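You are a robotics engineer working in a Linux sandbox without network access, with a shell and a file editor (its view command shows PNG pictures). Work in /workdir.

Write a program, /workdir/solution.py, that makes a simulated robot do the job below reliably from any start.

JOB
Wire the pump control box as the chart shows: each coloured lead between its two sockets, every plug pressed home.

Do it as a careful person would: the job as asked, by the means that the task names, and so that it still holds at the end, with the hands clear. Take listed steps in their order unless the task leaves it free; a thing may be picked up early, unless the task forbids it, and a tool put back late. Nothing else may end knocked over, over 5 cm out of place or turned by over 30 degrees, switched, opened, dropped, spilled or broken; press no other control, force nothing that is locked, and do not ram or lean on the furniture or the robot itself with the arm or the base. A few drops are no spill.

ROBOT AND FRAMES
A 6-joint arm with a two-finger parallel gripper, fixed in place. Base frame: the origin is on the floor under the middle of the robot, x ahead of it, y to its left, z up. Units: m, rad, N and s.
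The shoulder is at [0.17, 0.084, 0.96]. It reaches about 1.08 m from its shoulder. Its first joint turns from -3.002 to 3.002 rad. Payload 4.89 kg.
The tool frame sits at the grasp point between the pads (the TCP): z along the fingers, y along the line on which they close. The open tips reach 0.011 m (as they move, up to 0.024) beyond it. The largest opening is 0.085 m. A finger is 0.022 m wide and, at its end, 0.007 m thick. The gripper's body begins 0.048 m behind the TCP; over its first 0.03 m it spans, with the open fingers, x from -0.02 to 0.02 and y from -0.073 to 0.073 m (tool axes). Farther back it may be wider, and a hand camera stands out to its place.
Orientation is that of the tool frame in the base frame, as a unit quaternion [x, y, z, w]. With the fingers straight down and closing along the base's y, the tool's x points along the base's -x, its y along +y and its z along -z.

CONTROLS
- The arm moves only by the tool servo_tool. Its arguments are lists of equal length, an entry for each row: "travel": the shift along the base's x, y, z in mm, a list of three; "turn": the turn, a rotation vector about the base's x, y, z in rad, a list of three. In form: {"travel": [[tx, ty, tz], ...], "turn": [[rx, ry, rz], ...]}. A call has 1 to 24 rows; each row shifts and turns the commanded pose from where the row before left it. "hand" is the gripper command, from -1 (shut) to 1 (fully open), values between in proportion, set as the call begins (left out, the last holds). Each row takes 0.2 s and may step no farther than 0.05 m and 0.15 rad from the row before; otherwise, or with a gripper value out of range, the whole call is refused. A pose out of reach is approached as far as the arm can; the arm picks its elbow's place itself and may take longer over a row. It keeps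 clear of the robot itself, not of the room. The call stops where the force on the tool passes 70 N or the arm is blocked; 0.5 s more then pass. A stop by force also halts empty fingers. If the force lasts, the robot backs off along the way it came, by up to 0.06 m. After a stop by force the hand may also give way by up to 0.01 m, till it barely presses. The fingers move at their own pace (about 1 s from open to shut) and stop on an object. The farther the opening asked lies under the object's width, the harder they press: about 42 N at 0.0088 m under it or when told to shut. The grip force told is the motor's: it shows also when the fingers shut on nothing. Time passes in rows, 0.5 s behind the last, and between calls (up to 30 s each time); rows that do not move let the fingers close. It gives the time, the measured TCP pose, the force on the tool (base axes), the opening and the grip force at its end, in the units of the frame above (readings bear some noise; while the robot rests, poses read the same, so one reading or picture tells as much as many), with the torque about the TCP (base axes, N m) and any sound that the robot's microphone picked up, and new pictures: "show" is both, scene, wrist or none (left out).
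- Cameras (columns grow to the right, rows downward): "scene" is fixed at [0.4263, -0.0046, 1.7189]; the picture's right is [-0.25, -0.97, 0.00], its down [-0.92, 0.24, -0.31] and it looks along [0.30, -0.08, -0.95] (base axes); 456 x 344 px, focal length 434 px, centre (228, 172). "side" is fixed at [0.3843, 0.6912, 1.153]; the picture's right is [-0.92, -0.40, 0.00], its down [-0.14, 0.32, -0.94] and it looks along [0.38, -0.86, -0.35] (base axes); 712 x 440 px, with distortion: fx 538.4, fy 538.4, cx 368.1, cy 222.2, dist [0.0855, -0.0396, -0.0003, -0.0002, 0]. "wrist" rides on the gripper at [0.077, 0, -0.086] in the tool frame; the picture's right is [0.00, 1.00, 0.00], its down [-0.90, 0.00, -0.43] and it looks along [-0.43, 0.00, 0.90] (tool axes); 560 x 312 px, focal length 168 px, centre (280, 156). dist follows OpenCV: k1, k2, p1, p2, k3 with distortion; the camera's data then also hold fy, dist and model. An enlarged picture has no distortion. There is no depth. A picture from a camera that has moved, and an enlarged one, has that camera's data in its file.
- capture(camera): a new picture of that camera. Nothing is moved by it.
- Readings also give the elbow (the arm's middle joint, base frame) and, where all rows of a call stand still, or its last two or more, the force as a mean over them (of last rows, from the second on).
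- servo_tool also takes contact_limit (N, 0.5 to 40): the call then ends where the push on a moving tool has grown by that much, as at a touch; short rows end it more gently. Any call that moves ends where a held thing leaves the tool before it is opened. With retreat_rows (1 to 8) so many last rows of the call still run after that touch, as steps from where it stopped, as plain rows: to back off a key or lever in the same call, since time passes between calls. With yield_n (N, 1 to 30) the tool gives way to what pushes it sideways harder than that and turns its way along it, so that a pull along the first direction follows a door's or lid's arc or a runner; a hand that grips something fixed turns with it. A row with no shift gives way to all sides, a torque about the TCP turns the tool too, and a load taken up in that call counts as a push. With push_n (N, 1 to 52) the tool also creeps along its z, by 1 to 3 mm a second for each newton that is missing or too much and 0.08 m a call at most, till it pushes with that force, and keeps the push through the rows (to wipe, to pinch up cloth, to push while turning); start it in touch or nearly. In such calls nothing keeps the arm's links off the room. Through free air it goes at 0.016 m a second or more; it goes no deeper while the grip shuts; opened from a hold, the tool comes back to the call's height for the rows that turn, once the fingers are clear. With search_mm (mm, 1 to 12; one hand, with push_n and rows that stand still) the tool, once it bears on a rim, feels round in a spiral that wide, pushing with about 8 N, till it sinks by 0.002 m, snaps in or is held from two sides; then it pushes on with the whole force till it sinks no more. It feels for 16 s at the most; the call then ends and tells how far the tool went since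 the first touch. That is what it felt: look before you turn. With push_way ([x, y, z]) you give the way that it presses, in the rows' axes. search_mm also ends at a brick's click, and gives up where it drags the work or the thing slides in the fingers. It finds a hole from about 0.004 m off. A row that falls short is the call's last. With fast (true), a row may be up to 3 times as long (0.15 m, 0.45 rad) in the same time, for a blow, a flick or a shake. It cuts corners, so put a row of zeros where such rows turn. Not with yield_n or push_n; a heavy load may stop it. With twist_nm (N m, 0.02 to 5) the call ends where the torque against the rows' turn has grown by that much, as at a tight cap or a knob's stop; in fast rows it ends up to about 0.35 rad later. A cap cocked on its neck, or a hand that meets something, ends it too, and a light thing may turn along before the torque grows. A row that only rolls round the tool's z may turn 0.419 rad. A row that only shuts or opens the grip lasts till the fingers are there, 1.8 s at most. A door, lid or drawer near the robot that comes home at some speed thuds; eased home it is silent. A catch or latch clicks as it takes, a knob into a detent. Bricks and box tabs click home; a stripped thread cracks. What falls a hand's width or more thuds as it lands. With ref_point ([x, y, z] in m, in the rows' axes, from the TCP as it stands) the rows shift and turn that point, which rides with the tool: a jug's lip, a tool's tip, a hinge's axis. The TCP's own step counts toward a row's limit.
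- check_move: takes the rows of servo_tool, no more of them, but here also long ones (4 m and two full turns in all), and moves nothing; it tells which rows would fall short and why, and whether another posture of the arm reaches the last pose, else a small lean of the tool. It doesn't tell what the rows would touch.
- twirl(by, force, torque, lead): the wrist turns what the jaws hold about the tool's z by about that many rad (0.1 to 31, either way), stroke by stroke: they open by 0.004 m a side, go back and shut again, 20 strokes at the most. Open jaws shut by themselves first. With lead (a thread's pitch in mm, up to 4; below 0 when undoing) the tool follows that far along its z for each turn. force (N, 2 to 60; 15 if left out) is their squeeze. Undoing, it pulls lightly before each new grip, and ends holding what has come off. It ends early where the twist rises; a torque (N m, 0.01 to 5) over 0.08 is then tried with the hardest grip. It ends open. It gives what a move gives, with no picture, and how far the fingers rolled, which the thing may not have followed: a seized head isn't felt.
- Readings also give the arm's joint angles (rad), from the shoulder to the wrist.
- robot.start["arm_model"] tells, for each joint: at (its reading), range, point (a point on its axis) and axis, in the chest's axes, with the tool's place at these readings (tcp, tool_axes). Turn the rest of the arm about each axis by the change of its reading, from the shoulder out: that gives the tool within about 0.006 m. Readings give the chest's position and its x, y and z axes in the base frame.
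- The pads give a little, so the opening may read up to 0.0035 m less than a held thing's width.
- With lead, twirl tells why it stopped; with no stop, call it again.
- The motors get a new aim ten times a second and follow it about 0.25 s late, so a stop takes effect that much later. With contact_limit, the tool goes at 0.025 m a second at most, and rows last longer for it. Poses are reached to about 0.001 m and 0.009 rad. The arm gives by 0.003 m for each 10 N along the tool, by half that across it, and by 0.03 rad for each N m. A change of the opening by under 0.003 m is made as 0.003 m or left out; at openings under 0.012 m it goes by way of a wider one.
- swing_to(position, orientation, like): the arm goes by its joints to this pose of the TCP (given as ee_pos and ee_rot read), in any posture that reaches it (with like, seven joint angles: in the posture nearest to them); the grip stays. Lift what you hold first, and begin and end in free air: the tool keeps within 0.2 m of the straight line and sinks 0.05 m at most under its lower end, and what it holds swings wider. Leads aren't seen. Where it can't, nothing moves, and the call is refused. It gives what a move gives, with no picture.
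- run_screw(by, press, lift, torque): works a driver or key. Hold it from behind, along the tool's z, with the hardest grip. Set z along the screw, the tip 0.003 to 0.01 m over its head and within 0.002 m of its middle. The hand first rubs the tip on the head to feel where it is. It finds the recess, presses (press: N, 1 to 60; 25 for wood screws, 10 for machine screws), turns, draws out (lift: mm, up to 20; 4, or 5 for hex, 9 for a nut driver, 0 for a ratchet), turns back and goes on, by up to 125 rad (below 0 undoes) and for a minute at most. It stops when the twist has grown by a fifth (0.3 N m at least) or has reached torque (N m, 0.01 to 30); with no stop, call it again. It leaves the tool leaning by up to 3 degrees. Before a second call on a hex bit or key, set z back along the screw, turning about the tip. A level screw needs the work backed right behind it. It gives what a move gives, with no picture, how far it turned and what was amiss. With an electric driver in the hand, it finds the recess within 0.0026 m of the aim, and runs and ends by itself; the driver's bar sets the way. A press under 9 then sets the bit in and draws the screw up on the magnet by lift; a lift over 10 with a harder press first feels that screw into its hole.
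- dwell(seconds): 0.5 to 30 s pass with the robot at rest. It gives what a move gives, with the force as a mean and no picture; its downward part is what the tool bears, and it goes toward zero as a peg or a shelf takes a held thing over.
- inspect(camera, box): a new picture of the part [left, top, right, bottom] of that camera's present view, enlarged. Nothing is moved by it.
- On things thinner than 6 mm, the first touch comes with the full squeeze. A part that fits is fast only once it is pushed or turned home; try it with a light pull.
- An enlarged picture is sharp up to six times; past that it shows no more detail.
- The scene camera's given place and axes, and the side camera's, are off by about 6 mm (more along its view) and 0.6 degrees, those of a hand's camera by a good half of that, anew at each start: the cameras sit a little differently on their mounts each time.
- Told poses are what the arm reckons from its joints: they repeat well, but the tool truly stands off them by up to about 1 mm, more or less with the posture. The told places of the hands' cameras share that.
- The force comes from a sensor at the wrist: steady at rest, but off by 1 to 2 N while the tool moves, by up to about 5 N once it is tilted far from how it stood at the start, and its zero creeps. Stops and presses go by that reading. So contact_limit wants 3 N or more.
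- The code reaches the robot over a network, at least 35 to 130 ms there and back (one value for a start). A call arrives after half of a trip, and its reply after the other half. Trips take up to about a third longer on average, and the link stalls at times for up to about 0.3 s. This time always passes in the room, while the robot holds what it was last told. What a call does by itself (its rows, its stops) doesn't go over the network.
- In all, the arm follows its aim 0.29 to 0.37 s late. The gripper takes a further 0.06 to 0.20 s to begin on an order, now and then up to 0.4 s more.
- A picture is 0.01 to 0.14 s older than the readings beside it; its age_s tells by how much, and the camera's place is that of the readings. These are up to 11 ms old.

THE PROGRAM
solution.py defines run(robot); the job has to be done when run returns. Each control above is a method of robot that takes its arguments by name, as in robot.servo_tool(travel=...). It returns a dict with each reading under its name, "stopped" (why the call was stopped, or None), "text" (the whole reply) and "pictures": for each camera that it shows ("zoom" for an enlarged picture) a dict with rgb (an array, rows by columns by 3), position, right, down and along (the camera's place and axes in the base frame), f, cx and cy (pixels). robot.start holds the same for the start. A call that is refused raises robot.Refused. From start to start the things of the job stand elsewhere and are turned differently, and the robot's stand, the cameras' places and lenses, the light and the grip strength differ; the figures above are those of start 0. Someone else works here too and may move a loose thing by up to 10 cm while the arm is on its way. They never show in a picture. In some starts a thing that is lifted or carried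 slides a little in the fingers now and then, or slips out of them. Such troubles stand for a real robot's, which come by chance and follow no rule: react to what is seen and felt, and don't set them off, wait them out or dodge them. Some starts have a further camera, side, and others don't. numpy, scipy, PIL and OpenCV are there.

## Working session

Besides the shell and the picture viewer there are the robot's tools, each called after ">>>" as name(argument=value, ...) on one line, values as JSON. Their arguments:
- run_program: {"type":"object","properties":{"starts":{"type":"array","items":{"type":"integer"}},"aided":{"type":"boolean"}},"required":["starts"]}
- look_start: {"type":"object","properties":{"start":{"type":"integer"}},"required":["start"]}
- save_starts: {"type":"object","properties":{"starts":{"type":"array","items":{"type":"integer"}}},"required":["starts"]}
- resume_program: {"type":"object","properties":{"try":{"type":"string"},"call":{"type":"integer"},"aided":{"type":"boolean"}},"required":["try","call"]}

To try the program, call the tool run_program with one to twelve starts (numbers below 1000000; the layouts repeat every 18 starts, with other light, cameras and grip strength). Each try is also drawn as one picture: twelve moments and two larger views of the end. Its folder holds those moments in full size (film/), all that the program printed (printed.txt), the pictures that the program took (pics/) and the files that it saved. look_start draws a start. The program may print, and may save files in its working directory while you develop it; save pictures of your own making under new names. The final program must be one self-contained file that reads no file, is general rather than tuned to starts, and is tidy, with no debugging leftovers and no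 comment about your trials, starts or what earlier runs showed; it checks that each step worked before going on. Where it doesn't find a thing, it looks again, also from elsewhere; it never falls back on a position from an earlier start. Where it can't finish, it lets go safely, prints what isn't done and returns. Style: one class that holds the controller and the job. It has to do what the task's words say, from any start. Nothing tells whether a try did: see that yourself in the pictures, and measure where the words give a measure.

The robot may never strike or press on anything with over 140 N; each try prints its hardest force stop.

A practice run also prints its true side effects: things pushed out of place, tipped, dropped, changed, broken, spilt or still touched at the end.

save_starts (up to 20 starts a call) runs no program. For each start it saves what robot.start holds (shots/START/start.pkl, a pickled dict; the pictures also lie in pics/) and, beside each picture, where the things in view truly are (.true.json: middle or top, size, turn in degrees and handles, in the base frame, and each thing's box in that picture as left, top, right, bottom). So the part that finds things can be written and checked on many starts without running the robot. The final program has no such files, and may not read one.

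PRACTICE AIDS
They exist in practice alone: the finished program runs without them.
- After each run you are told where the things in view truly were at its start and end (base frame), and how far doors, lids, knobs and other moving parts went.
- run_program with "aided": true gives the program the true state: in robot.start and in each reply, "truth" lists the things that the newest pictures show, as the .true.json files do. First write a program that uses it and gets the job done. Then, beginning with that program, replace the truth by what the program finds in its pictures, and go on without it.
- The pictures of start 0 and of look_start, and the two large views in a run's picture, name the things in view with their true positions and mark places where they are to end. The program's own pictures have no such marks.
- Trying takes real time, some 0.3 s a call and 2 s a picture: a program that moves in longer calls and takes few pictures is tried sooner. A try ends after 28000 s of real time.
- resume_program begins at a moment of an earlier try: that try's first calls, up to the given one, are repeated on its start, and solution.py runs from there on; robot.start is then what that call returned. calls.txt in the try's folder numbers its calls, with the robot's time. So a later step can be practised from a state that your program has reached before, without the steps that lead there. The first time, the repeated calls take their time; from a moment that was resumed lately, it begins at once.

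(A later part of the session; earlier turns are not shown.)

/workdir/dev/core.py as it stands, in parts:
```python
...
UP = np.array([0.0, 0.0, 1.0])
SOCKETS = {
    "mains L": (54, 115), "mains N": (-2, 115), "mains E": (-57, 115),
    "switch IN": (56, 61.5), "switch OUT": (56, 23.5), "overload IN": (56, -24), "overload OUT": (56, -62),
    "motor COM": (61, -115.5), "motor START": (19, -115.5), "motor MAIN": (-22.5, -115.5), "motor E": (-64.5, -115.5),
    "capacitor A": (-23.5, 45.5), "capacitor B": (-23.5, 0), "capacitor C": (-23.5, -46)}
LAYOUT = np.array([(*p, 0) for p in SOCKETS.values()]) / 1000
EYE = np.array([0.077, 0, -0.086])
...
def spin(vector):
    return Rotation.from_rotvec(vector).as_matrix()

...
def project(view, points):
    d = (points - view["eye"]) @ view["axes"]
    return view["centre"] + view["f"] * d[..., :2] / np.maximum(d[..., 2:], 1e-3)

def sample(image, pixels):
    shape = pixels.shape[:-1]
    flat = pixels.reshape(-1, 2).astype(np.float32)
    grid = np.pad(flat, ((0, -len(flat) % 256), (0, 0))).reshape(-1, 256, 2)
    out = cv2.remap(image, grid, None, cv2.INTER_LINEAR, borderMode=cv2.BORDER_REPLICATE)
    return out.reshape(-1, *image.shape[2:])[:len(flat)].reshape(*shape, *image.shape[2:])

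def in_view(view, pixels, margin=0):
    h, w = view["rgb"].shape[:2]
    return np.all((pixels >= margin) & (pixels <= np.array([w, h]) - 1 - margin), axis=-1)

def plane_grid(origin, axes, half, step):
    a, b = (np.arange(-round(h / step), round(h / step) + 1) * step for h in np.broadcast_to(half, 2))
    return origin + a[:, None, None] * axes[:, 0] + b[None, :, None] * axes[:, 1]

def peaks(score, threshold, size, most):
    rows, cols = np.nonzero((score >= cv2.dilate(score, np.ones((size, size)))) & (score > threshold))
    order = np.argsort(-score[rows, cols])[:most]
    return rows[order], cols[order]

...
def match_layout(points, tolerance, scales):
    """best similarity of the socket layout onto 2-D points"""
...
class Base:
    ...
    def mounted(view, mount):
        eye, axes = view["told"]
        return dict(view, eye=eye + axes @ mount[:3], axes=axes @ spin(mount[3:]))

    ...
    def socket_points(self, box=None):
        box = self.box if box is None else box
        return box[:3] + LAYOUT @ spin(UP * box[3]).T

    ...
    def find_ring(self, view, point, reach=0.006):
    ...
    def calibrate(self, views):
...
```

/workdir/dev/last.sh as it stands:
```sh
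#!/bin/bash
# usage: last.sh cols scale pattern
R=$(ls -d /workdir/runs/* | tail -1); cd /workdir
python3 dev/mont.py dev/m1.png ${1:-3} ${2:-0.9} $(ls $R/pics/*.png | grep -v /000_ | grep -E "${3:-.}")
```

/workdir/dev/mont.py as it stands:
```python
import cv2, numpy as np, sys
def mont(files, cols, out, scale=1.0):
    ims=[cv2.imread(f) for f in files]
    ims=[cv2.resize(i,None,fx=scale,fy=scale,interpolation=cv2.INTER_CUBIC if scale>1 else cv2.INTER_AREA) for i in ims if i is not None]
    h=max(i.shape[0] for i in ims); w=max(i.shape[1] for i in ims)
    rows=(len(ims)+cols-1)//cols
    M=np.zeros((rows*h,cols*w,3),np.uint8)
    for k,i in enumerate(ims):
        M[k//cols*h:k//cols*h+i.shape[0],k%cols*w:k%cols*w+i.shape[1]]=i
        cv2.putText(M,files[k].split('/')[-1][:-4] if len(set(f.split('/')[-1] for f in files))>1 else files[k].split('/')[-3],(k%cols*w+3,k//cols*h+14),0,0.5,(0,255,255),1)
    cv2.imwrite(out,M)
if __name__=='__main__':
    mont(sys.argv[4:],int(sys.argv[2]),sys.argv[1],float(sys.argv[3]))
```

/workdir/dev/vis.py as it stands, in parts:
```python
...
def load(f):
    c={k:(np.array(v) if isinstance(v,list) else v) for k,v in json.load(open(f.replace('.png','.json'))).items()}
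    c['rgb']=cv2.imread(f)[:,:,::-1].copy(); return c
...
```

>>> run_program(starts=[0,17])

```text
start 0: the program ran to its end; ended at 21 s after 18 calls; force stops 0; side effects: none; picture: runs/008_start0/film.png
truly, at the start (base frame, m): brown lead middle [0.816, 0.166, 0.743]; brown plug middle [0.842, 0.107, 0.746], turned 4.0 degrees; brown plug middle [0.8, 0.104, 0.746], turned 4.0 degrees; red lead middle [0.722, 0.175, 0.743]; red plug middle [0.755, 0.122, 0.746], turned 16.0 degrees; red plug middle [0.715, 0.111, 0.746], turned 16.0 degrees; blue lead middle [0.69, 0.262, 0.743]; blue plug middle [0.695, 0.196, 0.746], turned -14.0 degrees; blue plug middle [0.654, 0.206, 0.746], turned -14.0 degrees; green lead middle [0.593, 0.189, 0.742]; green plug middle [0.58, 0.094, 0.746], turned -20.0 degrees; green plug middle [0.541, 0.109, 0.746], turned -20.0 degrees; black lead middle [0.827, -0.346, 0.743]; black plug middle [0.865, -0.294, 0.746], turned -17.0 degrees; black plug middle [0.825, -0.282, 0.746], turned -17.0 degrees; orange lead middle [0.71, -0.372, 0.743]
truly, at the end (base frame, m): brown lead middle [0.816, 0.166, 0.743]; brown plug middle [0.842, 0.107, 0.746], turned 4.0 degrees; brown plug middle [0.8, 0.104, 0.746], turned 4.0 degrees; red lead middle [0.722, 0.175, 0.743]; red plug middle [0.755, 0.122, 0.746], turned 16.0 degrees; red plug middle [0.715, 0.111, 0.746], turned 16.0 degrees; blue lead middle [0.69, 0.262, 0.743]; blue plug middle [0.695, 0.196, 0.746], turned -14.0 degrees; blue plug middle [0.654, 0.206, 0.746], turned -14.0 degrees; green lead middle [0.593, 0.189, 0.742]; green plug middle [0.58, 0.094, 0.746], turned -20.0 degrees; green plug middle [0.541, 0.109, 0.746], turned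 -20.0 degrees; black lead middle [0.827, -0.346, 0.743]; black plug middle [0.865, -0.294, 0.746], turned -17.0 degrees; black plug middle [0.825, -0.282, 0.746], turned -17.0 degrees; orange lead middle [0.71, -0.372, 0.743]
[ 0.71772946 -0.07264424  0.78541085  0.00096957]
(51, np.float64(0.15783018342579475)) [ 1.7 -2.3  1.7  1.9  0.3 -0.7] [ 7.163e-01 -7.040e-02  7.817e-01  4.000e-04]
real 9.89784049987793

start 17: the program ran to its end; ended at 20 s after 18 calls; force stops 0; side effects: none; picture: runs/008_start17/film.png
truly, at the start (base frame, m): brown lead middle [0.41, 0.817, 0.743]; brown plug middle [0.47, 0.794, 0.746], turned 50.0 degrees; brown plug middle [0.442, 0.761, 0.746], turned 50.0 degrees; red lead middle [0.347, 0.781, 0.743]; red plug middle [0.398, 0.743, 0.746], turned 34.0 degrees; red plug middle [0.363, 0.719, 0.746], turned 34.0 degrees; blue lead middle [0.348, 0.683, 0.743]; blue plug middle [0.409, 0.66, 0.746], turned 51.0 degrees; blue plug middle [0.383, 0.627, 0.746], turned 51.0 degrees; green lead middle [0.271, 0.678, 0.742]; green plug middle [0.315, 0.594, 0.746], turned 15.0 degrees; green plug middle [0.274, 0.583, 0.746], turned 15.0 degrees; black lead middle [0.835, 0.351, 0.743]; black plug middle [0.799, 0.404, 0.746], turned 53.0 degrees; black plug middle [0.774, 0.37, 0.746], turned 53.0 degrees; orange lead middle [0.62, 0.265, 0.743]
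truly, at the end (base frame, m): brown lead middle [0.41, 0.817, 0.743]; brown plug middle [0.47, 0.794, 0.746], turned 50.0 degrees; brown plug middle [0.442, 0.761, 0.746], turned 50.0 degrees; red lead middle [0.347, 0.781, 0.743]; red plug middle [0.398, 0.743, 0.746], turned 34.0 degrees; red plug middle [0.363, 0.719, 0.746], turned 34.0 degrees; blue lead middle [0.348, 0.683, 0.743]; blue plug middle [0.409, 0.66, 0.746], turned 51.0 degrees; blue plug middle [0.383, 0.627, 0.746], turned 51.0 degrees; green lead middle [0.271, 0.678, 0.742]; green plug middle [0.315, 0.594, 0.746], turned 15.0 degrees; green plug middle [0.274, 0.583, 0.746], turned 15.0 degrees; black lead middle [0.835, 0.351, 0.743]; black plug middle [0.799, 0.404, 0.746], turned 53.0 degrees; black plug middle [0.774, 0.37, 0.746], turned 53.0 degrees; orange lead middle [0.62, 0.265, 0.743]
[0.55317228 0.53387704 0.78351515 0.78484536]
(50, np.float64(0.21786610702871184)) [-1.5 -0.9  0.6 -0.6 -5.  -3.7] [0.556  0.5303 0.782  0.7857]
real 9.795830249786377
```

```bash
cd /workdir; dev/last.sh 3 1.1; ls $(ls -d runs/* | tail -1)
```

```text
calls.txt
data.pkl
film
film.png
pics
printed.txt
solution.py
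```

View /workdir/dev/m1.png

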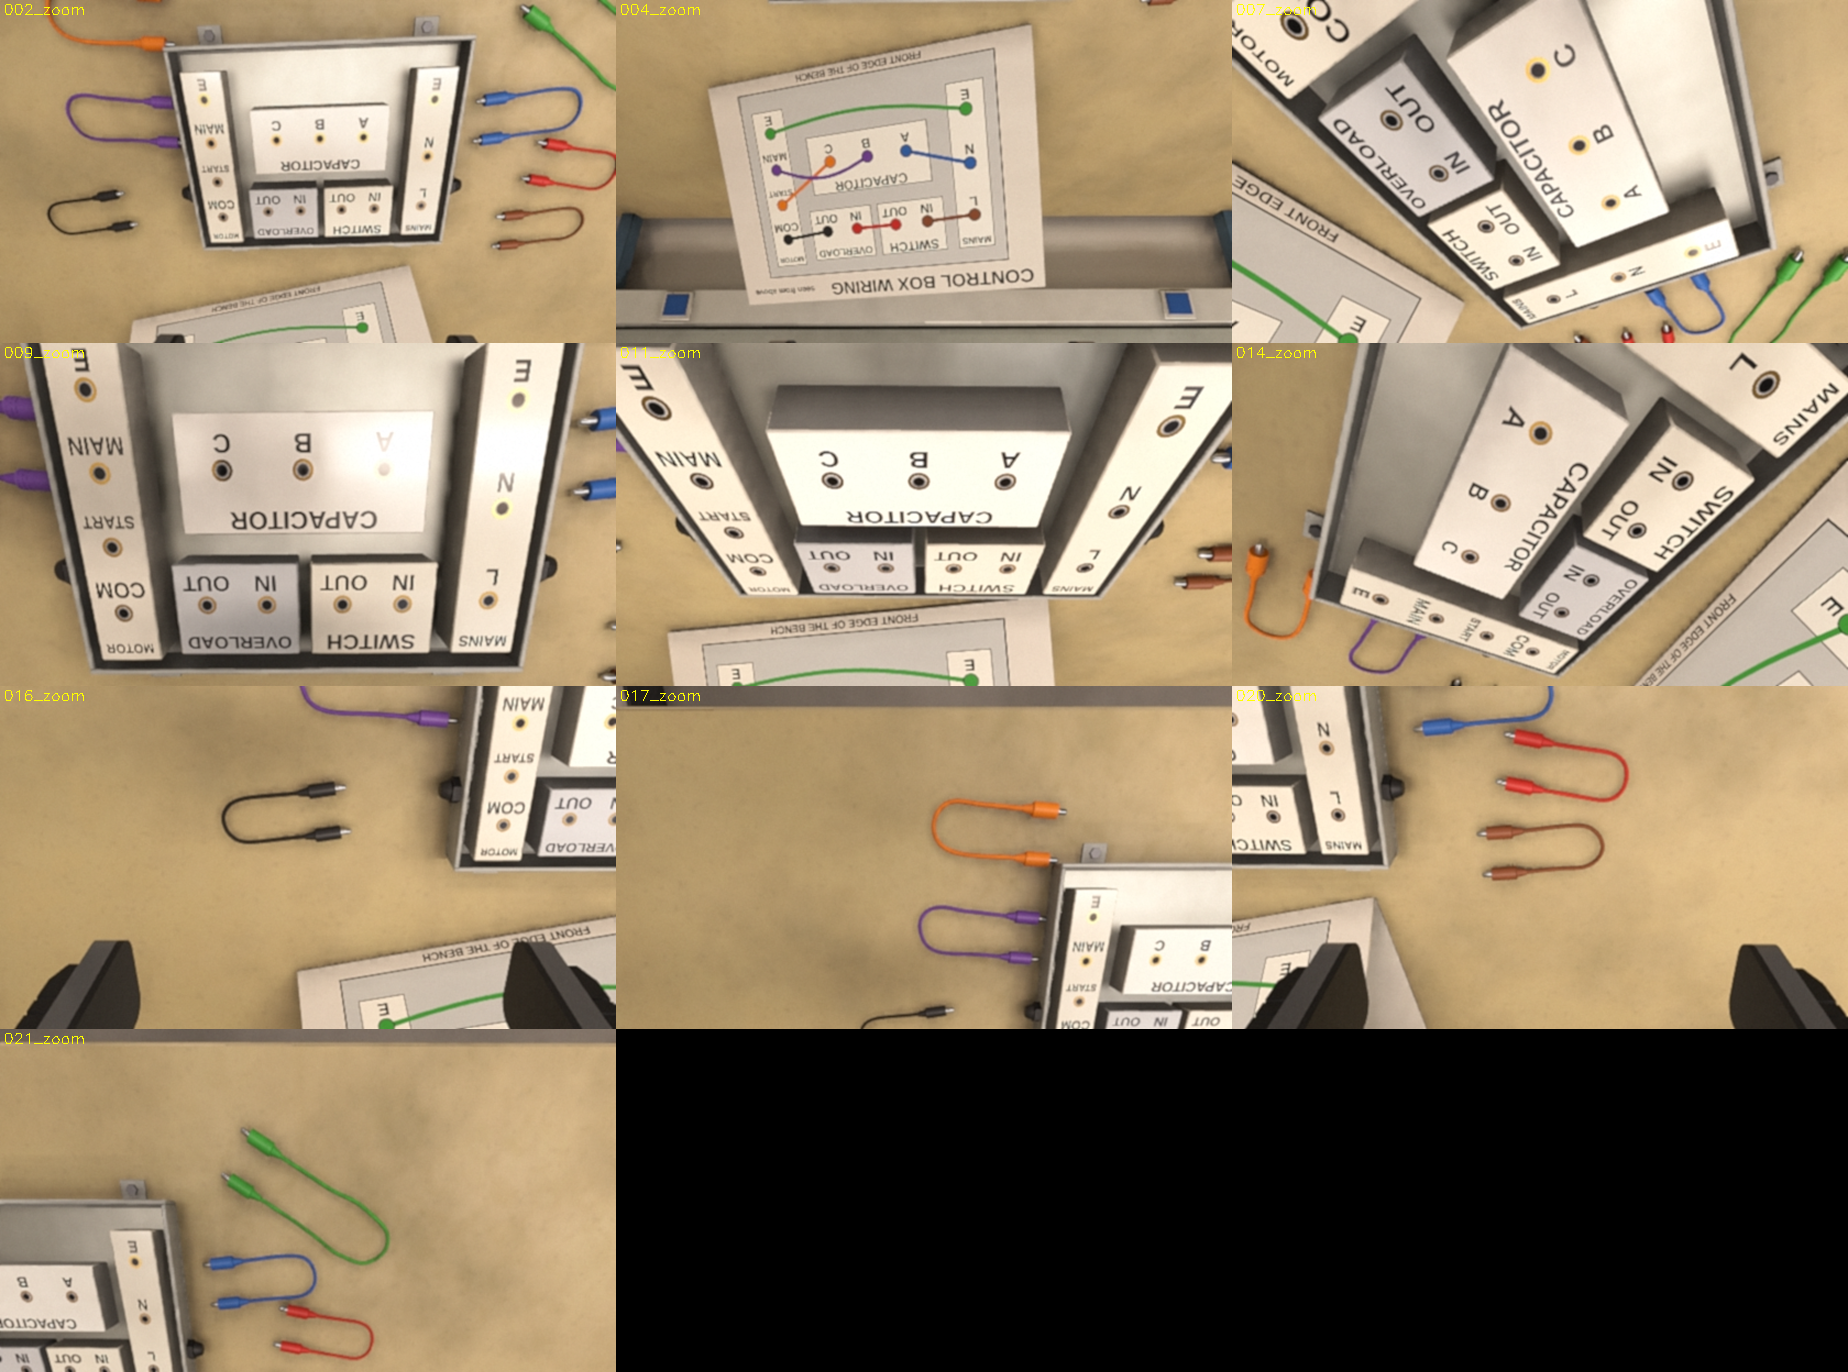

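>>> run_program(starts=[1,3,4,5,7,8,9,12,13,15])

```text
start 1: the program ran to its end; ended at 22 s after 18 calls; force stops 0; side effects: none; picture: runs/009_start1/film.png
truly, at the start (base frame, m): brown lead middle [0.83, 0.42, 0.743]; brown plug middle [0.834, 0.356, 0.746], turned -15.0 degrees; brown plug middle [0.794, 0.367, 0.746], turned -15.0 degrees; red lead middle [0.794, 0.313, 0.743]; red plug middle [0.812, 0.252, 0.746], turned -3.0 degrees; red plug middle [0.77, 0.254, 0.746], turned -3.0 degrees; blue lead middle [0.655, 0.42, 0.743]; blue plug middle [0.69, 0.364, 0.746], turned 13.0 degrees; blue plug middle [0.649, 0.354, 0.746], turned 14.0 degrees; green lead middle [0.558, 0.349, 0.742]; green plug middle [0.619, 0.276, 0.746], turned 27.0 degrees; green plug middle [0.581, 0.257, 0.746], turned 27.0 degrees; black lead middle [0.842, -0.21, 0.743]; black plug middle [0.865, -0.151, 0.746], turned -1.0 degrees; black plug middle [0.823, -0.15, 0.746], turned -2.0 degrees; orange lead middle [0.707, -0.207, 0.743]
truly, at the end (base frame, m): brown lead middle [0.83, 0.42, 0.743]; brown plug middle [0.834, 0.356, 0.746], turned -15.0 degrees; brown plug middle [0.794, 0.367, 0.746], turned -15.0 degrees; red lead middle [0.794, 0.313, 0.743]; red plug middle [0.812, 0.252, 0.746], turned -3.0 degrees; red plug middle [0.77, 0.254, 0.746], turned -3.0 degrees; blue lead middle [0.655, 0.42, 0.743]; blue plug middle [0.69, 0.364, 0.746], turned 13.0 degrees; blue plug middle [0.649, 0.354, 0.746], turned 14.0 degrees; green lead middle [0.558, 0.349, 0.742]; green plug middle [0.619, 0.276, 0.746], turned 27.0 degrees; green plug middle [0.581, 0.257, 0.746], turned 27.0 degrees; black lead middle [0.842, -0.21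, 0.743]; black plug middle [0.865, -0.151, 0.746], turned -1.0 degrees; black plug middle [0.823, -0.15, 0.746], turned -2.0 degrees; orange lead middle [0.707, -0.207, 0.743]
[7.12613581e-01 8.77114608e-02 7.89209607e-01 4.54338382e-04]
(49, np.float64(0.1488136875970624)) [-6.2 -0.4  7.4  1.4 -5.1 -0.7] [ 0.7161  0.0799  0.782  -0.0011]
real 9.829278230667114

start 3: the program ran to its end; ended at 22 s after 18 calls; force stops 0; side effects: none; picture: runs/009_start3/film.png
truly, at the start (base frame, m): brown lead middle [0.802, 0.291, 0.743]; brown plug middle [0.815, 0.229, 0.746], turned -8.0 degrees; brown plug middle [0.773, 0.234, 0.746], turned -8.0 degrees; red lead middle [0.769, 0.226, 0.743]; red plug middle [0.763, 0.163, 0.746], turned -25.0 degrees; red plug middle [0.725, 0.181, 0.746], turned -25.0 degrees; blue lead middle [0.631, 0.26, 0.743]; blue plug middle [0.653, 0.198, 0.746], turned 1.0 degrees; blue plug middle [0.611, 0.197, 0.746], turned 1.0 degrees; green lead middle [0.497, 0.25, 0.742]; green plug middle [0.517, 0.157, 0.746], turned -1.0 degrees; green plug middle [0.475, 0.157, 0.746], turned -1.0 degrees; black lead middle [0.859, -0.291, 0.743]; black plug middle [0.848, -0.228, 0.746], turned 29.0 degrees; black plug middle [0.811, -0.248, 0.746], turned 29.0 degrees; orange lead middle [0.719, -0.298, 0.743]
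truly, at the end (base frame, m): brown lead middle [0.802, 0.291, 0.743]; brown plug middle [0.815, 0.229, 0.746], turned -8.0 degrees; brown plug middle [0.773, 0.234, 0.746], turned -8.0 degrees; red lead middle [0.769, 0.226, 0.743]; red plug middle [0.763, 0.163, 0.746], turned -25.0 degrees; red plug middle [0.725, 0.181, 0.746], turned -25.0 degrees; blue lead middle [0.631, 0.26, 0.743]; blue plug middle [0.653, 0.198, 0.746], turned 1.0 degrees; blue plug middle [0.611, 0.197, 0.746], turned 1.0 degrees; green lead middle [0.497, 0.25, 0.742]; green plug middle [0.517, 0.157, 0.746], turned -1.0 degrees; green plug middle [0.475, 0.157, 0.746], turned -1.0 degrees; black lead middle [0.859, -0.291, 0.743]; black plug middle [0.848, -0.228, 0.746], turned 29.0 degrees; black plug middle [0.811, -0.248, 0.746], turned 29.0 degrees; orange lead middle [0.719, -0.298, 0.743]
[ 6.65007875e-01 -2.25083540e-02  7.81305943e-01  5.09068938e-05]
(51, np.float64(0.14335420729255438)) [ 2.8  0.7 -2.  -4.6  0.3  0. ] [ 6.664e-01 -2.000e-02  7.823e-01  4.000e-04]
real 10.755463361740112

start 4: the program ran to its end; ended at 21 s after 18 calls; force stops 0; side effects: none; picture: runs/009_start4/film.png
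truly, at the start (base frame, m): brown lead middle [0.771, 0.263, 0.743]; brown plug middle [0.813, 0.216, 0.746], turned 22.0 degrees; brown plug middle [0.775, 0.198, 0.746], turned 22.0 degrees; red lead middle [0.718, 0.238, 0.743]; red plug middle [0.722, 0.174, 0.746], turned -16.0 degrees; red plug middle [0.681, 0.187, 0.746], turned -16.0 degrees; blue lead middle [0.602, 0.292, 0.743]; blue plug middle [0.625, 0.23, 0.746], turned 2.0 degrees; blue plug middle [0.583, 0.229, 0.746], turned 2.0 degrees; green lead middle [0.528, 0.272, 0.742]; green plug middle [0.526, 0.177, 0.746], turned -14.0 degrees; green plug middle [0.485, 0.187, 0.746], turned -14.0 degrees; black lead middle [0.744, -0.34, 0.743]; black plug middle [0.79, -0.297, 0.746], turned -27.0 degrees; black plug middle [0.754, -0.277, 0.746], turned -31.0 degrees; orange lead middle [0.755, -0.264, 0.743]
truly, at the end (base frame, m): brown lead middle [0.771, 0.263, 0.743]; brown plug middle [0.813, 0.216, 0.746], turned 22.0 degrees; brown plug middle [0.775, 0.198, 0.746], turned 22.0 degrees; red lead middle [0.718, 0.238, 0.743]; red plug middle [0.722, 0.174, 0.746], turned -16.0 degrees; red plug middle [0.681, 0.187, 0.746], turned -16.0 degrees; blue lead middle [0.602, 0.292, 0.743]; blue plug middle [0.625, 0.23, 0.746], turned 2.0 degrees; blue plug middle [0.583, 0.229, 0.746], turned 2.0 degrees; green lead middle [0.528, 0.272, 0.742]; green plug middle [0.526, 0.177, 0.746], turned -14.0 degrees; green plug middle [0.485, 0.187, 0.746], turned -14.0 degrees; black lead middle [0.744, -0.34, 0.743]; black plug middle [0.79, -0.297, 0.746], turned -27.0 degrees; black plug middle [0.754, -0.277, 0.746], turned -31.0 degrees; orange lead middle [0.755, -0.264, 0.743]
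[ 0.66111907 -0.01740831  0.78815348  0.00593377]
(50, np.float64(0.14740542688934108)) [-1.5  1.9  6.8 -0.6 -1.1  2.6] [ 0.6661 -0.0193  0.7822  0.0049]
real 9.92450499534607

start 5: the program ran to its end; ended at 22 s after 18 calls; force stops 0; side effects: none; picture: runs/009_start5/film.png
truly, at the start (base frame, m): brown lead middle [0.909, 0.303, 0.743]; brown plug middle [0.91, 0.239, 0.746], turned -18.0 degrees; brown plug middle [0.87, 0.252, 0.746], turned -18.0 degrees; red lead middle [0.778, 0.394, 0.743]; red plug middle [0.807, 0.337, 0.746], turned 8.0 degrees; red plug middle [0.765, 0.331, 0.746], turned 8.0 degrees; blue lead middle [0.738, 0.32, 0.743]; blue plug middle [0.777, 0.266, 0.746], turned 15.0 degrees; blue plug middle [0.737, 0.255, 0.746], turned 15.0 degrees; green lead middle [0.649, 0.44, 0.742]; green plug middle [0.629, 0.347, 0.746], turned -25.0 degrees; green plug middle [0.591, 0.365, 0.746], turned -25.0 degrees; black lead middle [0.969, -0.095, 0.743]; black plug middle [0.991, -0.035, 0.746], turned 0.0 degrees; black plug middle [0.949, -0.034, 0.746], turned 0.0 degrees; orange lead middle [0.878, -0.176, 0.743]
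truly, at the end (base frame, m): brown lead middle [0.909, 0.303, 0.743]; brown plug middle [0.91, 0.239, 0.746], turned -18.0 degrees; brown plug middle [0.87, 0.252, 0.746], turned -18.0 degrees; red lead middle [0.778, 0.394, 0.743]; red plug middle [0.807, 0.337, 0.746], turned 8.0 degrees; red plug middle [0.765, 0.331, 0.746], turned 8.0 degrees; blue lead middle [0.738, 0.32, 0.743]; blue plug middle [0.777, 0.266, 0.746], turned 15.0 degrees; blue plug middle [0.737, 0.255, 0.746], turned 15.0 degrees; green lead middle [0.649, 0.44, 0.742]; green plug middle [0.629, 0.347, 0.746], turned -25.0 degrees; green plug middle [0.591, 0.365, 0.746], turned -25.0 degrees; black lead middle [0.969, -0.095, 0.743]; black plug middle [0.991, -0.035, 0.746], turned 0.0 degrees; black plug middle [0.949, -0.034, 0.746], turned 0.0 degrees; orange lead middle [0.878, -0.176, 0.743]
[7.63470356e-01 8.03698418e-02 7.87249396e-01 4.78050830e-04]
(51, np.float64(0.16105091039109648)) [-1.9 -2.5  6.1 -2.6  1.1  1.2] [7.662e-01 7.970e-02 7.804e-01 2.000e-04]
real 11.020912885665894

start 7: the program ran to its end; ended at 22 s after 18 calls; force stops 0; side effects: none; picture: runs/009_start7/film.png
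truly, at the start (base frame, m): brown lead middle [0.994, 0.277, 0.743]; brown plug middle [1.011, 0.215, 0.746], turned -4.0 degrees; brown plug middle [0.969, 0.218, 0.746], turned -4.0 degrees; red lead middle [0.861, 0.375, 0.743]; red plug middle [0.877, 0.313, 0.746], turned -5.0 degrees; red plug middle [0.835, 0.317, 0.746], turned -5.0 degrees; blue lead middle [0.758, 0.405, 0.743]; blue plug middle [0.778, 0.342, 0.746], turned -1.0 degrees; blue plug middle [0.736, 0.343, 0.746], turned 0.0 degrees; green lead middle [0.622, 0.282, 0.742]; green plug middle [0.677, 0.204, 0.746], turned 22.0 degrees; green plug middle [0.639, 0.188, 0.746], turned 23.0 degrees; black lead middle [0.937, -0.208, 0.743]; black plug middle [0.953, -0.146, 0.746], turned 6.0 degrees; black plug middle [0.911, -0.15, 0.746], turned 6.0 degrees; orange lead middle [0.812, -0.26, 0.743]
truly, at the end (base frame, m): brown lead middle [0.994, 0.277, 0.743]; brown plug middle [1.011, 0.215, 0.746], turned -4.0 degrees; brown plug middle [0.969, 0.218, 0.746], turned -4.0 degrees; red lead middle [0.861, 0.375, 0.743]; red plug middle [0.877, 0.313, 0.746], turned -5.0 degrees; red plug middle [0.835, 0.317, 0.746], turned -5.0 degrees; blue lead middle [0.758, 0.405, 0.743]; blue plug middle [0.778, 0.342, 0.746], turned -1.0 degrees; blue plug middle [0.736, 0.343, 0.746], turned 0.0 degrees; green lead middle [0.622, 0.282, 0.742]; green plug middle [0.677, 0.204, 0.746], turned 22.0 degrees; green plug middle [0.639, 0.188, 0.746], turned 23.0 degrees; black lead middle [0.937, -0.208, 0.743]; black plug middle [0.953, -0.146, 0.746], turned 6.0 degrees; black plug middle [0.911, -0.15, 0.746], turned 6.0 degrees; orange lead middle [0.812, -0.26, 0.743]
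[0.81928968 0.07905033 0.78389504 0.00411998]
(51, np.float64(0.20970935382099853)) [-1.  -2.3 -0.5  0.8  0.7  2. ] [0.8166 0.0791 0.7827 0.004 ]
real 9.638748407363892

start 8: the program ran to its end; ended at 22 s after 18 calls; force stops 0; side effects: none; picture: runs/009_start8/film.png
truly, at the start (base frame, m): brown lead middle [0.757, 0.37, 0.743]; brown plug middle [0.793, 0.318, 0.746], turned 15.0 degrees; brown plug middle [0.752, 0.307, 0.746], turned 15.0 degrees; red lead middle [0.702, 0.372, 0.743]; red plug middle [0.704, 0.308, 0.746], turned -18.0 degrees; red plug middle [0.664, 0.321, 0.746], turned -18.0 degrees; blue lead middle [0.506, 0.248, 0.745]; blue plug middle [0.52, 0.185, 0.746], turned -3.0 degrees; blue plug middle [0.478, 0.187, 0.746], turned -3.0 degrees; green lead middle [0.521, 0.343, 0.742]; green plug middle [0.52, 0.247, 0.746], turned -13.0 degrees; green plug middle [0.479, 0.257, 0.746], turned -13.0 degrees; black lead middle [0.765, -0.152, 0.743]; black plug middle [0.755, -0.089, 0.746], turned 29.0 degrees; black plug middle [0.718, -0.109, 0.746], turned 29.0 degrees; orange lead middle [0.643, -0.206, 0.743]
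truly, at the end (base frame, m): brown lead middle [0.757, 0.37, 0.743]; brown plug middle [0.793, 0.318, 0.746], turned 15.0 degrees; brown plug middle [0.752, 0.307, 0.746], turned 15.0 degrees; red lead middle [0.702, 0.372, 0.743]; red plug middle [0.704, 0.308, 0.746], turned -18.0 degrees; red plug middle [0.664, 0.321, 0.746], turned -18.0 degrees; blue lead middle [0.506, 0.248, 0.745]; blue plug middle [0.52, 0.185, 0.746], turned -3.0 degrees; blue plug middle [0.478, 0.187, 0.746], turned -3.0 degrees; green lead middle [0.521, 0.343, 0.742]; green plug middle [0.52, 0.247, 0.746], turned -13.0 degrees; green plug middle [0.479, 0.257, 0.746], turned -13.0 degrees; black lead middle [0.765, -0.152, 0.743]; black plug middle [0.755, -0.089, 0.746], turned 29.0 degrees; black plug middle [0.718, -0.109, 0.746], turned 29.0 degrees; orange lead middle [0.643, -0.206, 0.743]
[0.659232   0.07932212 0.78172026 0.00212309]
(50, np.float64(0.1853710583641836)) [ 0.8  4.5  1.4 -5.6 -2.2  1.2] [6.662e-01 7.980e-02 7.825e-01 4.000e-04]
real 11.205747604370117

start 9: the program ran to its end; ended at 20 s after 18 calls; force stops 0; side effects: none; picture: runs/009_start9/film.png
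truly, at the start (base frame, m): brown lead middle [0.809, 0.247, 0.743]; brown plug middle [0.791, 0.186, 0.746], turned -35.0 degrees; brown plug middle [0.757, 0.21, 0.746], turned -35.0 degrees; red lead middle [0.699, 0.335, 0.743]; red plug middle [0.709, 0.272, 0.746], turned -10.0 degrees; red plug middle [0.668, 0.28, 0.746], turned -10.0 degrees; blue lead middle [0.596, 0.32, 0.743]; blue plug middle [0.622, 0.259, 0.746], turned 4.0 degrees; blue plug middle [0.58, 0.256, 0.746], turned 4.0 degrees; green lead middle [0.523, 0.278, 0.742]; green plug middle [0.518, 0.183, 0.746], turned -15.0 degrees; green plug middle [0.477, 0.194, 0.746], turned -15.0 degrees; black lead middle [0.855, -0.197, 0.743]; black plug middle [0.866, -0.134, 0.746], turned 9.0 degrees; black plug middle [0.825, -0.14, 0.746], turned 9.0 degrees; orange lead middle [0.681, -0.232, 0.743]
truly, at the end (base frame, m): brown lead middle [0.809, 0.247, 0.743]; brown plug middle [0.791, 0.186, 0.746], turned -35.0 degrees; brown plug middle [0.757, 0.21, 0.746], turned -35.0 degrees; red lead middle [0.699, 0.335, 0.743]; red plug middle [0.709, 0.272, 0.746], turned -10.0 degrees; red plug middle [0.668, 0.28, 0.746], turned -10.0 degrees; blue lead middle [0.596, 0.32, 0.743]; blue plug middle [0.622, 0.259, 0.746], turned 4.0 degrees; blue plug middle [0.58, 0.256, 0.746], turned 4.0 degrees; green lead middle [0.523, 0.278, 0.742]; green plug middle [0.518, 0.183, 0.746], turned -15.0 degrees; green plug middle [0.477, 0.194, 0.746], turned -15.0 degrees; black lead middle [0.855, -0.197, 0.743]; black plug middle [0.866, -0.134, 0.746], turned 9.0 degrees; black plug middle [0.825, -0.14, 0.746], turned 9.0 degrees; orange lead middle [0.681, -0.232, 0.743]
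[0.66739918 0.02871576 0.7794038  0.00263774]
(51, np.float64(0.16921475159319646)) [ 1.3 -0.1 -3.1 -1.   1.5  2. ] [0.6666 0.031  0.7817 0.0014]
real 10.320238828659058

start 12: the program ran to its end; ended at 23 s after 18 calls; force stops 0; side effects: none; picture: runs/009_start12/film.png
truly, at the start (base frame, m): brown lead middle [0.812, 0.338, 0.743]; brown plug middle [0.814, 0.274, 0.746], turned -18.0 degrees; brown plug middle [0.774, 0.287, 0.746], turned -18.0 degrees; red lead middle [0.702, 0.346, 0.743]; red plug middle [0.713, 0.284, 0.746], turned -9.0 degrees; red plug middle [0.672, 0.29, 0.746], turned -9.0 degrees; blue lead middle [0.537, 0.205, 0.743]; blue plug middle [0.526, 0.14, 0.746], turned -28.0 degrees; blue plug middle [0.49, 0.159, 0.746], turned -27.0 degrees; green lead middle [0.473, 0.392, 0.742]; green plug middle [0.545, 0.33, 0.746], turned 36.0 degrees; green plug middle [0.511, 0.305, 0.746], turned 36.0 degrees; black lead middle [0.776, -0.278, 0.743]; black plug middle [0.772, -0.214, 0.746], turned 23.0 degrees; black plug middle [0.733, -0.23, 0.746], turned 23.0 degrees; orange lead middle [0.684, -0.229, 0.743]
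truly, at the end (base frame, m): brown lead middle [0.812, 0.338, 0.743]; brown plug middle [0.814, 0.274, 0.746], turned -18.0 degrees; brown plug middle [0.774, 0.287, 0.746], turned -18.0 degrees; red lead middle [0.702, 0.346, 0.743]; red plug middle [0.713, 0.284, 0.746], turned -9.0 degrees; red plug middle [0.672, 0.29, 0.746], turned -9.0 degrees; blue lead middle [0.537, 0.205, 0.743]; blue plug middle [0.526, 0.14, 0.746], turned -28.0 degrees; blue plug middle [0.49, 0.159, 0.746], turned -27.0 degrees; green lead middle [0.473, 0.392, 0.742]; green plug middle [0.545, 0.33, 0.746], turned 36.0 degrees; green plug middle [0.511, 0.305, 0.746], turned 36.0 degrees; black lead middle [0.776, -0.278, 0.743]; black plug middle [0.772, -0.214, 0.746], turned 23.0 degrees; black plug middle [0.733, -0.23, 0.746], turned 23.0 degrees; orange lead middle [0.684, -0.229, 0.743]
[ 0.66088822  0.0281147   0.78460388 -0.00633517]
(50, np.float64(0.15147896009253814)) [ 2.1  2.1  5.  -4.  -1.6 -4.3] [ 0.667   0.0299  0.782  -0.0018]
real 9.615459203720093

start 13: the program ran to its end; ended at 22 s after 18 calls; force stops 0; side effects: none; picture: runs/009_start13/film.png
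truly, at the start (base frame, m): brown lead middle [0.915, 0.28, 0.743]; brown plug middle [0.949, 0.226, 0.746], turned 12.0 degrees; brown plug middle [0.908, 0.217, 0.746], turned 12.0 degrees; red lead middle [0.776, 0.289, 0.743]; red plug middle [0.824, 0.248, 0.746], turned 30.0 degrees; red plug middle [0.788, 0.226, 0.746], turned 30.0 degrees; blue lead middle [0.723, 0.295, 0.745]; blue plug middle [0.726, 0.226, 0.747], turned -19.0 degrees; blue plug middle [0.687, 0.243, 0.746], turned -12.0 degrees; green lead middle [0.723, 0.25, 0.742]; green plug middle [0.743, 0.159, 0.746], turned 1.0 degrees; green plug middle [0.702, 0.156, 0.746], turned -2.0 degrees; black lead middle [0.924, -0.25, 0.743]; black plug middle [0.912, -0.187, 0.746], turned 30.0 degrees; black plug middle [0.876, -0.208, 0.746], turned 30.0 degrees; orange lead middle [0.754, -0.338, 0.743]
truly, at the end (base frame, m): brown lead middle [0.915, 0.28, 0.743]; brown plug middle [0.949, 0.226, 0.746], turned 12.0 degrees; brown plug middle [0.908, 0.217, 0.746], turned 12.0 degrees; red lead middle [0.776, 0.289, 0.743]; red plug middle [0.824, 0.248, 0.746], turned 30.0 degrees; red plug middle [0.788, 0.226, 0.746], turned 30.0 degrees; blue lead middle [0.723, 0.295, 0.745]; blue plug middle [0.726, 0.226, 0.747], turned -19.0 degrees; blue plug middle [0.687, 0.243, 0.746], turned -12.0 degrees; green lead middle [0.723, 0.25, 0.742]; green plug middle [0.743, 0.159, 0.746], turned 1.0 degrees; green plug middle [0.702, 0.156, 0.746], turned -2.0 degrees; black lead middle [0.924, -0.25, 0.743]; black plug middle [0.912, -0.187, 0.746], turned 30.0 degrees; black plug middle [0.876, -0.208, 0.746], turned 30.0 degrees; orange lead middle [0.754, -0.338, 0.743]
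[ 0.76585859 -0.02553553  0.78507474 -0.00106922]
(50, np.float64(0.1680218557413329)) [ 4.9 -1.5  1.9 -1.9  1.6  0.5] [ 0.7671 -0.0195  0.7815 -0.0015]
real 9.815688848495483

start 15: the program ran to its end; ended at 21 s after 18 calls; force stops 0; side effects: none; picture: runs/009_start15/film.png
truly, at the start (base frame, m): brown lead middle [0.834, 0.211, 0.743]; brown plug middle [0.835, 0.147, 0.746], turned -18.0 degrees; brown plug middle [0.795, 0.16, 0.746], turned -18.0 degrees; red lead middle [0.674, 0.207, 0.743]; red plug middle [0.712, 0.156, 0.746], turned 17.0 degrees; red plug middle [0.671, 0.144, 0.746], turned 17.0 degrees; blue lead middle [0.493, 0.101, 0.743]; blue plug middle [0.526, 0.044, 0.746], turned 12.0 degrees; blue plug middle [0.485, 0.035, 0.746], turned 12.0 degrees; green lead middle [0.446, 0.235, 0.742]; green plug middle [0.506, 0.158, 0.746], turned 26.0 degrees; green plug middle [0.465, 0.144, 0.746], turned 28.0 degrees; black lead middle [0.763, -0.352, 0.743]; black plug middle [0.77, -0.289, 0.746], turned 13.0 degrees; black plug middle [0.729, -0.298, 0.746], turned 12.0 degrees; orange lead middle [0.644, -0.357, 0.743]
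truly, at the end (base frame, m): brown lead middle [0.834, 0.211, 0.743]; brown plug middle [0.835, 0.147, 0.746], turned -18.0 degrees; brown plug middle [0.795, 0.16, 0.746], turned -18.0 degrees; red lead middle [0.674, 0.207, 0.743]; red plug middle [0.712, 0.156, 0.746], turned 17.0 degrees; red plug middle [0.671, 0.144, 0.746], turned 17.0 degrees; blue lead middle [0.493, 0.101, 0.743]; blue plug middle [0.526, 0.044, 0.746], turned 12.0 degrees; blue plug middle [0.485, 0.035, 0.746], turned 12.0 degrees; green lead middle [0.446, 0.235, 0.742]; green plug middle [0.506, 0.158, 0.746], turned 26.0 degrees; green plug middle [0.465, 0.144, 0.746], turned 28.0 degrees; black lead middle [0.763, -0.352, 0.743]; black plug middle [0.77, -0.289, 0.746], turned 13.0 degrees; black plug middle [0.729, -0.298, 0.746], turned 12.0 degrees; orange lead middle [0.644, -0.357, 0.743]
[ 0.66546393 -0.07041471  0.78910131  0.00539451]
(51, np.float64(0.18208735159659822)) [-1.9 -0.3  5.4  1.   1.4  3.3] [ 0.6673 -0.071   0.7834  0.0008]
real 10.45244812965393
```

```bash
cd /workdir/dev; cat > t3.py <<'E'
from core import *
import core,pickle,glob
class R: start={}
offs=[]; ims=[]
for f in sorted(glob.glob('../runs/00[89]*/data.pkl')):
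    D=pickle.load(open(f,'rb')); b=Base(R); b.mount=D['mount']; b.box=D['box']
    b.calibrate(D['cal']); Rb=spin(UP*b.box[3])
    o=np.full((4,14,2),np.nan)
    for i,v in enumerate(D['cal']):
        v=b.mounted(v,b.mount)
        for s,p in enumerate(b.socket_points()):
            q=b.find_ring(v,p,0.003)
            if q is not None: o[i,s]=((q-b.box[:3])@Rb)[:2]
    offs.append(np.nanmedian(o,0)*1000)
    if 'start0' in f:
        for z,k in ((0,1),(-0.004,1),(-0.042,1)):
            g=plane_grid(b.box[:3]+UP*z,-Rb,(0.15,0.19),0.0005)
            vs=[b.mounted(v,b.mount) for v in ([D['cal'][1]] if z==0 else D['over'])]
            acc=0;w=0
            for v in vs:
                u=project(v,g); m=in_view(v,u)[...,None]; acc=acc+sample(v['rgb'],u)*m; w=w+m
            ims.append((acc/np.maximum(w,1)).astype(np.uint8))
        v=b.mounted(D['first'],b.mount); g=plane_grid(b.box[:3]-UP*0.004,-Rb,(0.15,0.19),0.0005); ims.append(sample(v['rgb'],project(v,g)).astype(np.uint8))
offs=np.array(offs)
for n,m,s in zip(SOCKETS,np.nanmean(offs,0),np.nanstd(offs,0)): print(n,(m+[-3.4,0]).round(2),s.round(2))
cv2.imwrite('m1.png',np.vstack([np.hstack(ims[:2]),np.hstack(ims[2:])])[:,:,::-1])
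E
python3 t3.py 2>&1 | grep -v Warn
```

```text
mains L [ 50.62 115.  ] [0.08 0.1 ]
mains N [ -4.99 115.02] [0.05 0.15]
mains E [-60.63 115.03] [0.07 0.15]
switch IN [52.6  61.36] [0.05 0.05]
switch OUT [52.59 23.62] [0.05 0.07]
overload IN [ 52.57 -24.1 ] [0.07 0.03]
overload OUT [ 52.53 -61.84] [0.05 0.04]
motor COM [  57.5  -115.54] [0.09 0.07]
motor START [  15.75 -115.55] [0.06 0.09]
motor MAIN [ -25.99 -115.54] [0.05 0.08]
motor E [ -67.75 -115.51] [0.05 0.09]
capacitor A [-26.9   45.51] [0.06 0.04]
capacitor B [-26.94  -0.19] [0.02 0.03]
capacitor C [-26.97 -45.92] [0.01 0.04]
```

View /workdir/dev/m1.png

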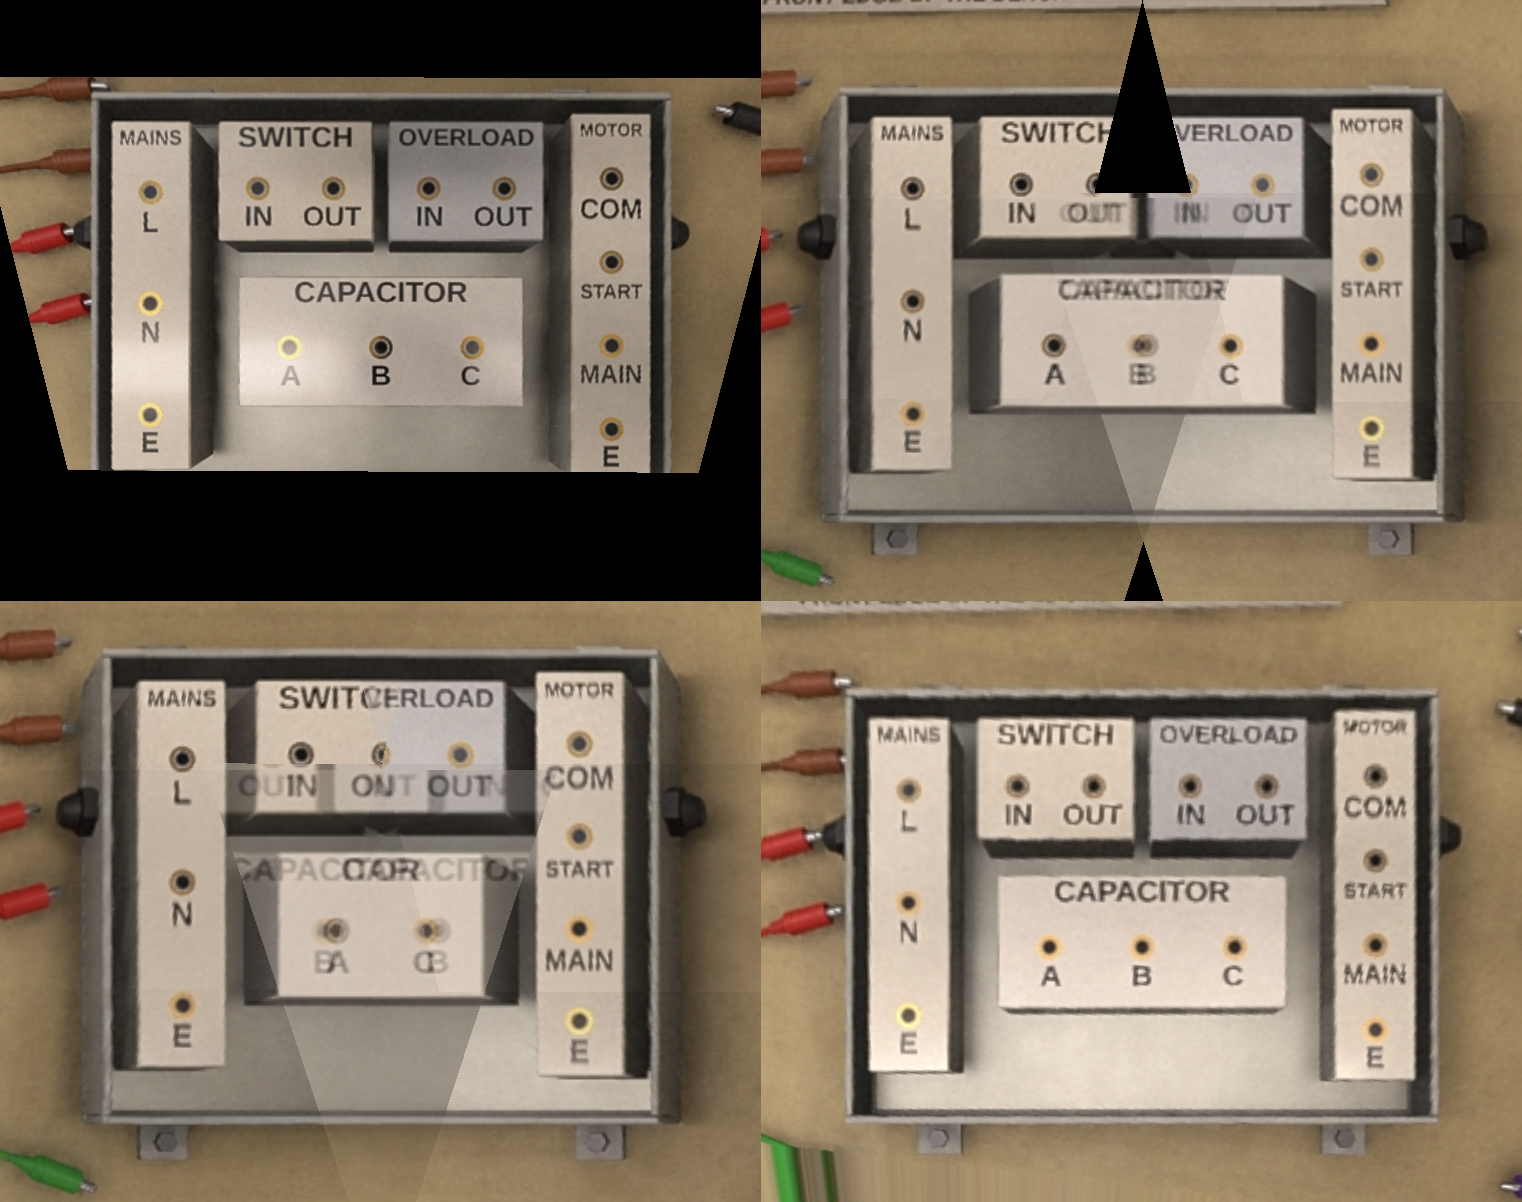

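```bash
cd /workdir/dev; python3 - <<'E'
import re
s=open('core.py').read()
a=s.index('SOCKETS = {'); b=s.index('LAYOUT =')
s=s[:a]+'''SOCKETS = {
    "mains L": (51, 116), "mains N": (-5, 116), "mains E": (-61, 116),
    "switch IN": (53, 62), "switch OUT": (53, 24), "overload IN": (53, -24), "overload OUT": (53, -62),
    "motor COM": (58, -116), "motor START": (16, -116), "motor MAIN": (-26, -116), "motor E": (-68, -116),
    "capacitor A": (-27, 46), "capacitor B": (-27, 0), "capacitor C": (-27, -46)}
'''+s[b:]
open('core.py','w').write(s)
E
cat > t4.py <<'E'
from core import *
import core,pickle,glob
class R: start={}
def dots(view,origin,axes):
    step=0.001
    grid=plane_grid(origin,axes,(0.25,0.36),step)
    px=project(view,grid)
    rgb=sample(view['rgb'],px)
    low=np.log(rgb.min(-1)+25)
    r=np.hypot(*np.mgrid[-13:14,-13:14])
    sc=np.pad(cv2.matchTemplate(low,np.clip(r-7,0,1).astype(np.float32),cv2.TM_CCOEFF_NORMED),13)*in_view(view,px,5)
    rows,cols=peaks(sc,0.55,15,26)
    return grid[rows,cols],sc[rows,cols]
ims=[]
for f in sorted(glob.glob('../runs/00[89]*/data.pkl')):
    D=pickle.load(open(f,'rb')); b=Base(R); b.mount=D['mount']; b.box=D['box']; b.box[:3]+=spin(UP*b.box[3])@[0.0034,0,0]
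    r=b.calibrate(D['cal']); print(f[8:20],r[1].round(3),(b.mount*1000).round(1),b.box.round(4))
    D['mount']=b.mount; D['box']=b.box; pickle.dump(D,open(f.replace('data','data2'),'wb'))
    v=b.mounted(D['chart'],b.mount); best=[]
    for yaw in (-0.3,-0.15,0,0.15,0.3):
        axes=spin(UP*(b.box[3]+yaw))@spin([0,-np.radians(58),0])
        o=b.box[:3]+spin(UP*b.box[3])@[0.27,0,0.08]
        P,sc=dots(v,o,axes)
        pairs=match_layout(((P-o)@axes)[:,:2],0.01,(0.8,1.6))
        if len(pairs)>len(best): best=pairs; PP=P; ax=axes; ss=sc
    s,k=np.array(best).T; seen=project(v,PP[k])
    fit=least_squares(lambda x:(project(v,x[:3]+LAYOUT[s]*1.15@(spin(x[3:])@ax).T)-seen).ravel(),np.r_[o,0,0,0])
    A=spin(fit.x[3:])@ax
    print('    ',len(best),ss[k].min().round(2),np.std(fit.fun).round(2),fit.x[:3].round(3),'tilt',np.degrees(np.arcsin(A[2,0])).round(1),'roll',np.degrees(A[2,1]).round(1),'eye z',v['eye'][2].round(3))
    g=plane_grid(fit.x[:3],-A,(0.2,0.25),0.001); ims.append(sample(v['rgb'],project(v,g)).astype(np.uint8))
cv2.imwrite('m1.png',np.vstack([np.hstack(ims[k:k+3]) for k in (0,3)])[:,:,::-1])
E
python3 t4.py 2>&1 | grep -v Warn
```

```text
008_start0/d 0.102 [ 1.5 -1.9  0.2  2.   0.9 -0.5] [ 7.196e-01 -7.060e-02  7.817e-01 -1.000e-04]
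     14 0.77 0.19 [0.965 0.034 0.863] tilt 60.0 roll 0.3 eye z 1.15
008_start17/ 0.173 [-1.7 -0.5 -0.9 -0.6 -4.2 -3.7] [0.5585 0.5325 0.782  0.7855]
     14 0.85 0.2 [0.804 0.678 0.865] tilt 60.0 roll 0.2 eye z 1.149
009_start1/d 0.095 [-6.5 -0.   6.   1.4 -4.3 -0.4] [ 0.7195  0.0797  0.7819 -0.0015]
     14 0.88 0.18 [1.013 0.162 0.864] tilt 59.9 roll -0.1 eye z 1.154
009_start12/ 0.089 [ 1.9  2.5  3.5 -4.  -1.1 -3.9] [ 0.6704  0.0297  0.782  -0.0023]
     14 0.86 0.2 [ 0.973 -0.043  0.864] tilt 60.3 roll 0.1 eye z 1.153
009_start13/ 0.112 [ 4.7 -1.1  0.5 -1.8  2.3  0.8] [ 0.7704 -0.0197  0.7815 -0.0021]
     14 0.88 0.19 [ 1.03  -0.037  0.862] tilt 60.7 roll -0.0 eye z 1.151
009_start15/ 0.148 [-2.1  0.1  3.9  1.   1.9  3.7] [ 6.706e-01 -7.120e-02  7.833e-01  1.000e-04]
     14 0.8 0.24 [ 0.951 -0.175  0.865] tilt 59.8 roll 0.2 eye z 1.155
009_start3/d 0.081 [ 2.7  1.1 -3.5 -4.6  0.9  0.3] [ 6.698e-01 -2.020e-02  7.823e-01 -1.000e-04]
     14 0.82 0.17 [0.989 0.047 0.864] tilt 60.3 roll 0.2 eye z 1.15
009_start4/d 0.084 [-1.7  2.3  5.3 -0.7 -0.6  2.9] [ 0.6695 -0.0195  0.7821  0.0044]
     14 0.74 0.28 [0.937 0.108 0.864] tilt 60.2 roll -0.3 eye z 1.155
009_start5/d 0.125 [-2.1 -2.1  4.6 -2.6  1.7  1.5] [ 7.696e-01  7.950e-02  7.803e-01 -3.000e-04]
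     14 0.77 0.16 [1.105 0.107 0.861] tilt 58.9 roll -0.3 eye z 1.151
009_start7/d 0.174 [-1.2 -1.9 -2.   0.8  1.2  2.2] [0.8199 0.0789 0.7827 0.0034]
     14 0.8 0.19 [1.145 0.08  0.865] tilt 60.2 roll -0.0 eye z 1.149
009_start8/d 0.136 [ 0.7  5.  -0.1 -5.5 -1.6  1.5] [ 6.696e-01  7.960e-02  7.825e-01 -1.000e-04]
     14 0.83 0.2 [0.997 0.091 0.864] tilt 59.9 roll 0.2 eye z 1.153
009_start9/d 0.121 [ 1.1  0.3 -4.6 -1.2  2.1  2.2] [0.6699 0.0308 0.7817 0.0009]
     14 0.83 0.2 [0.963 0.13  0.863] tilt 60.1 roll 0.1 eye z 1.148
```

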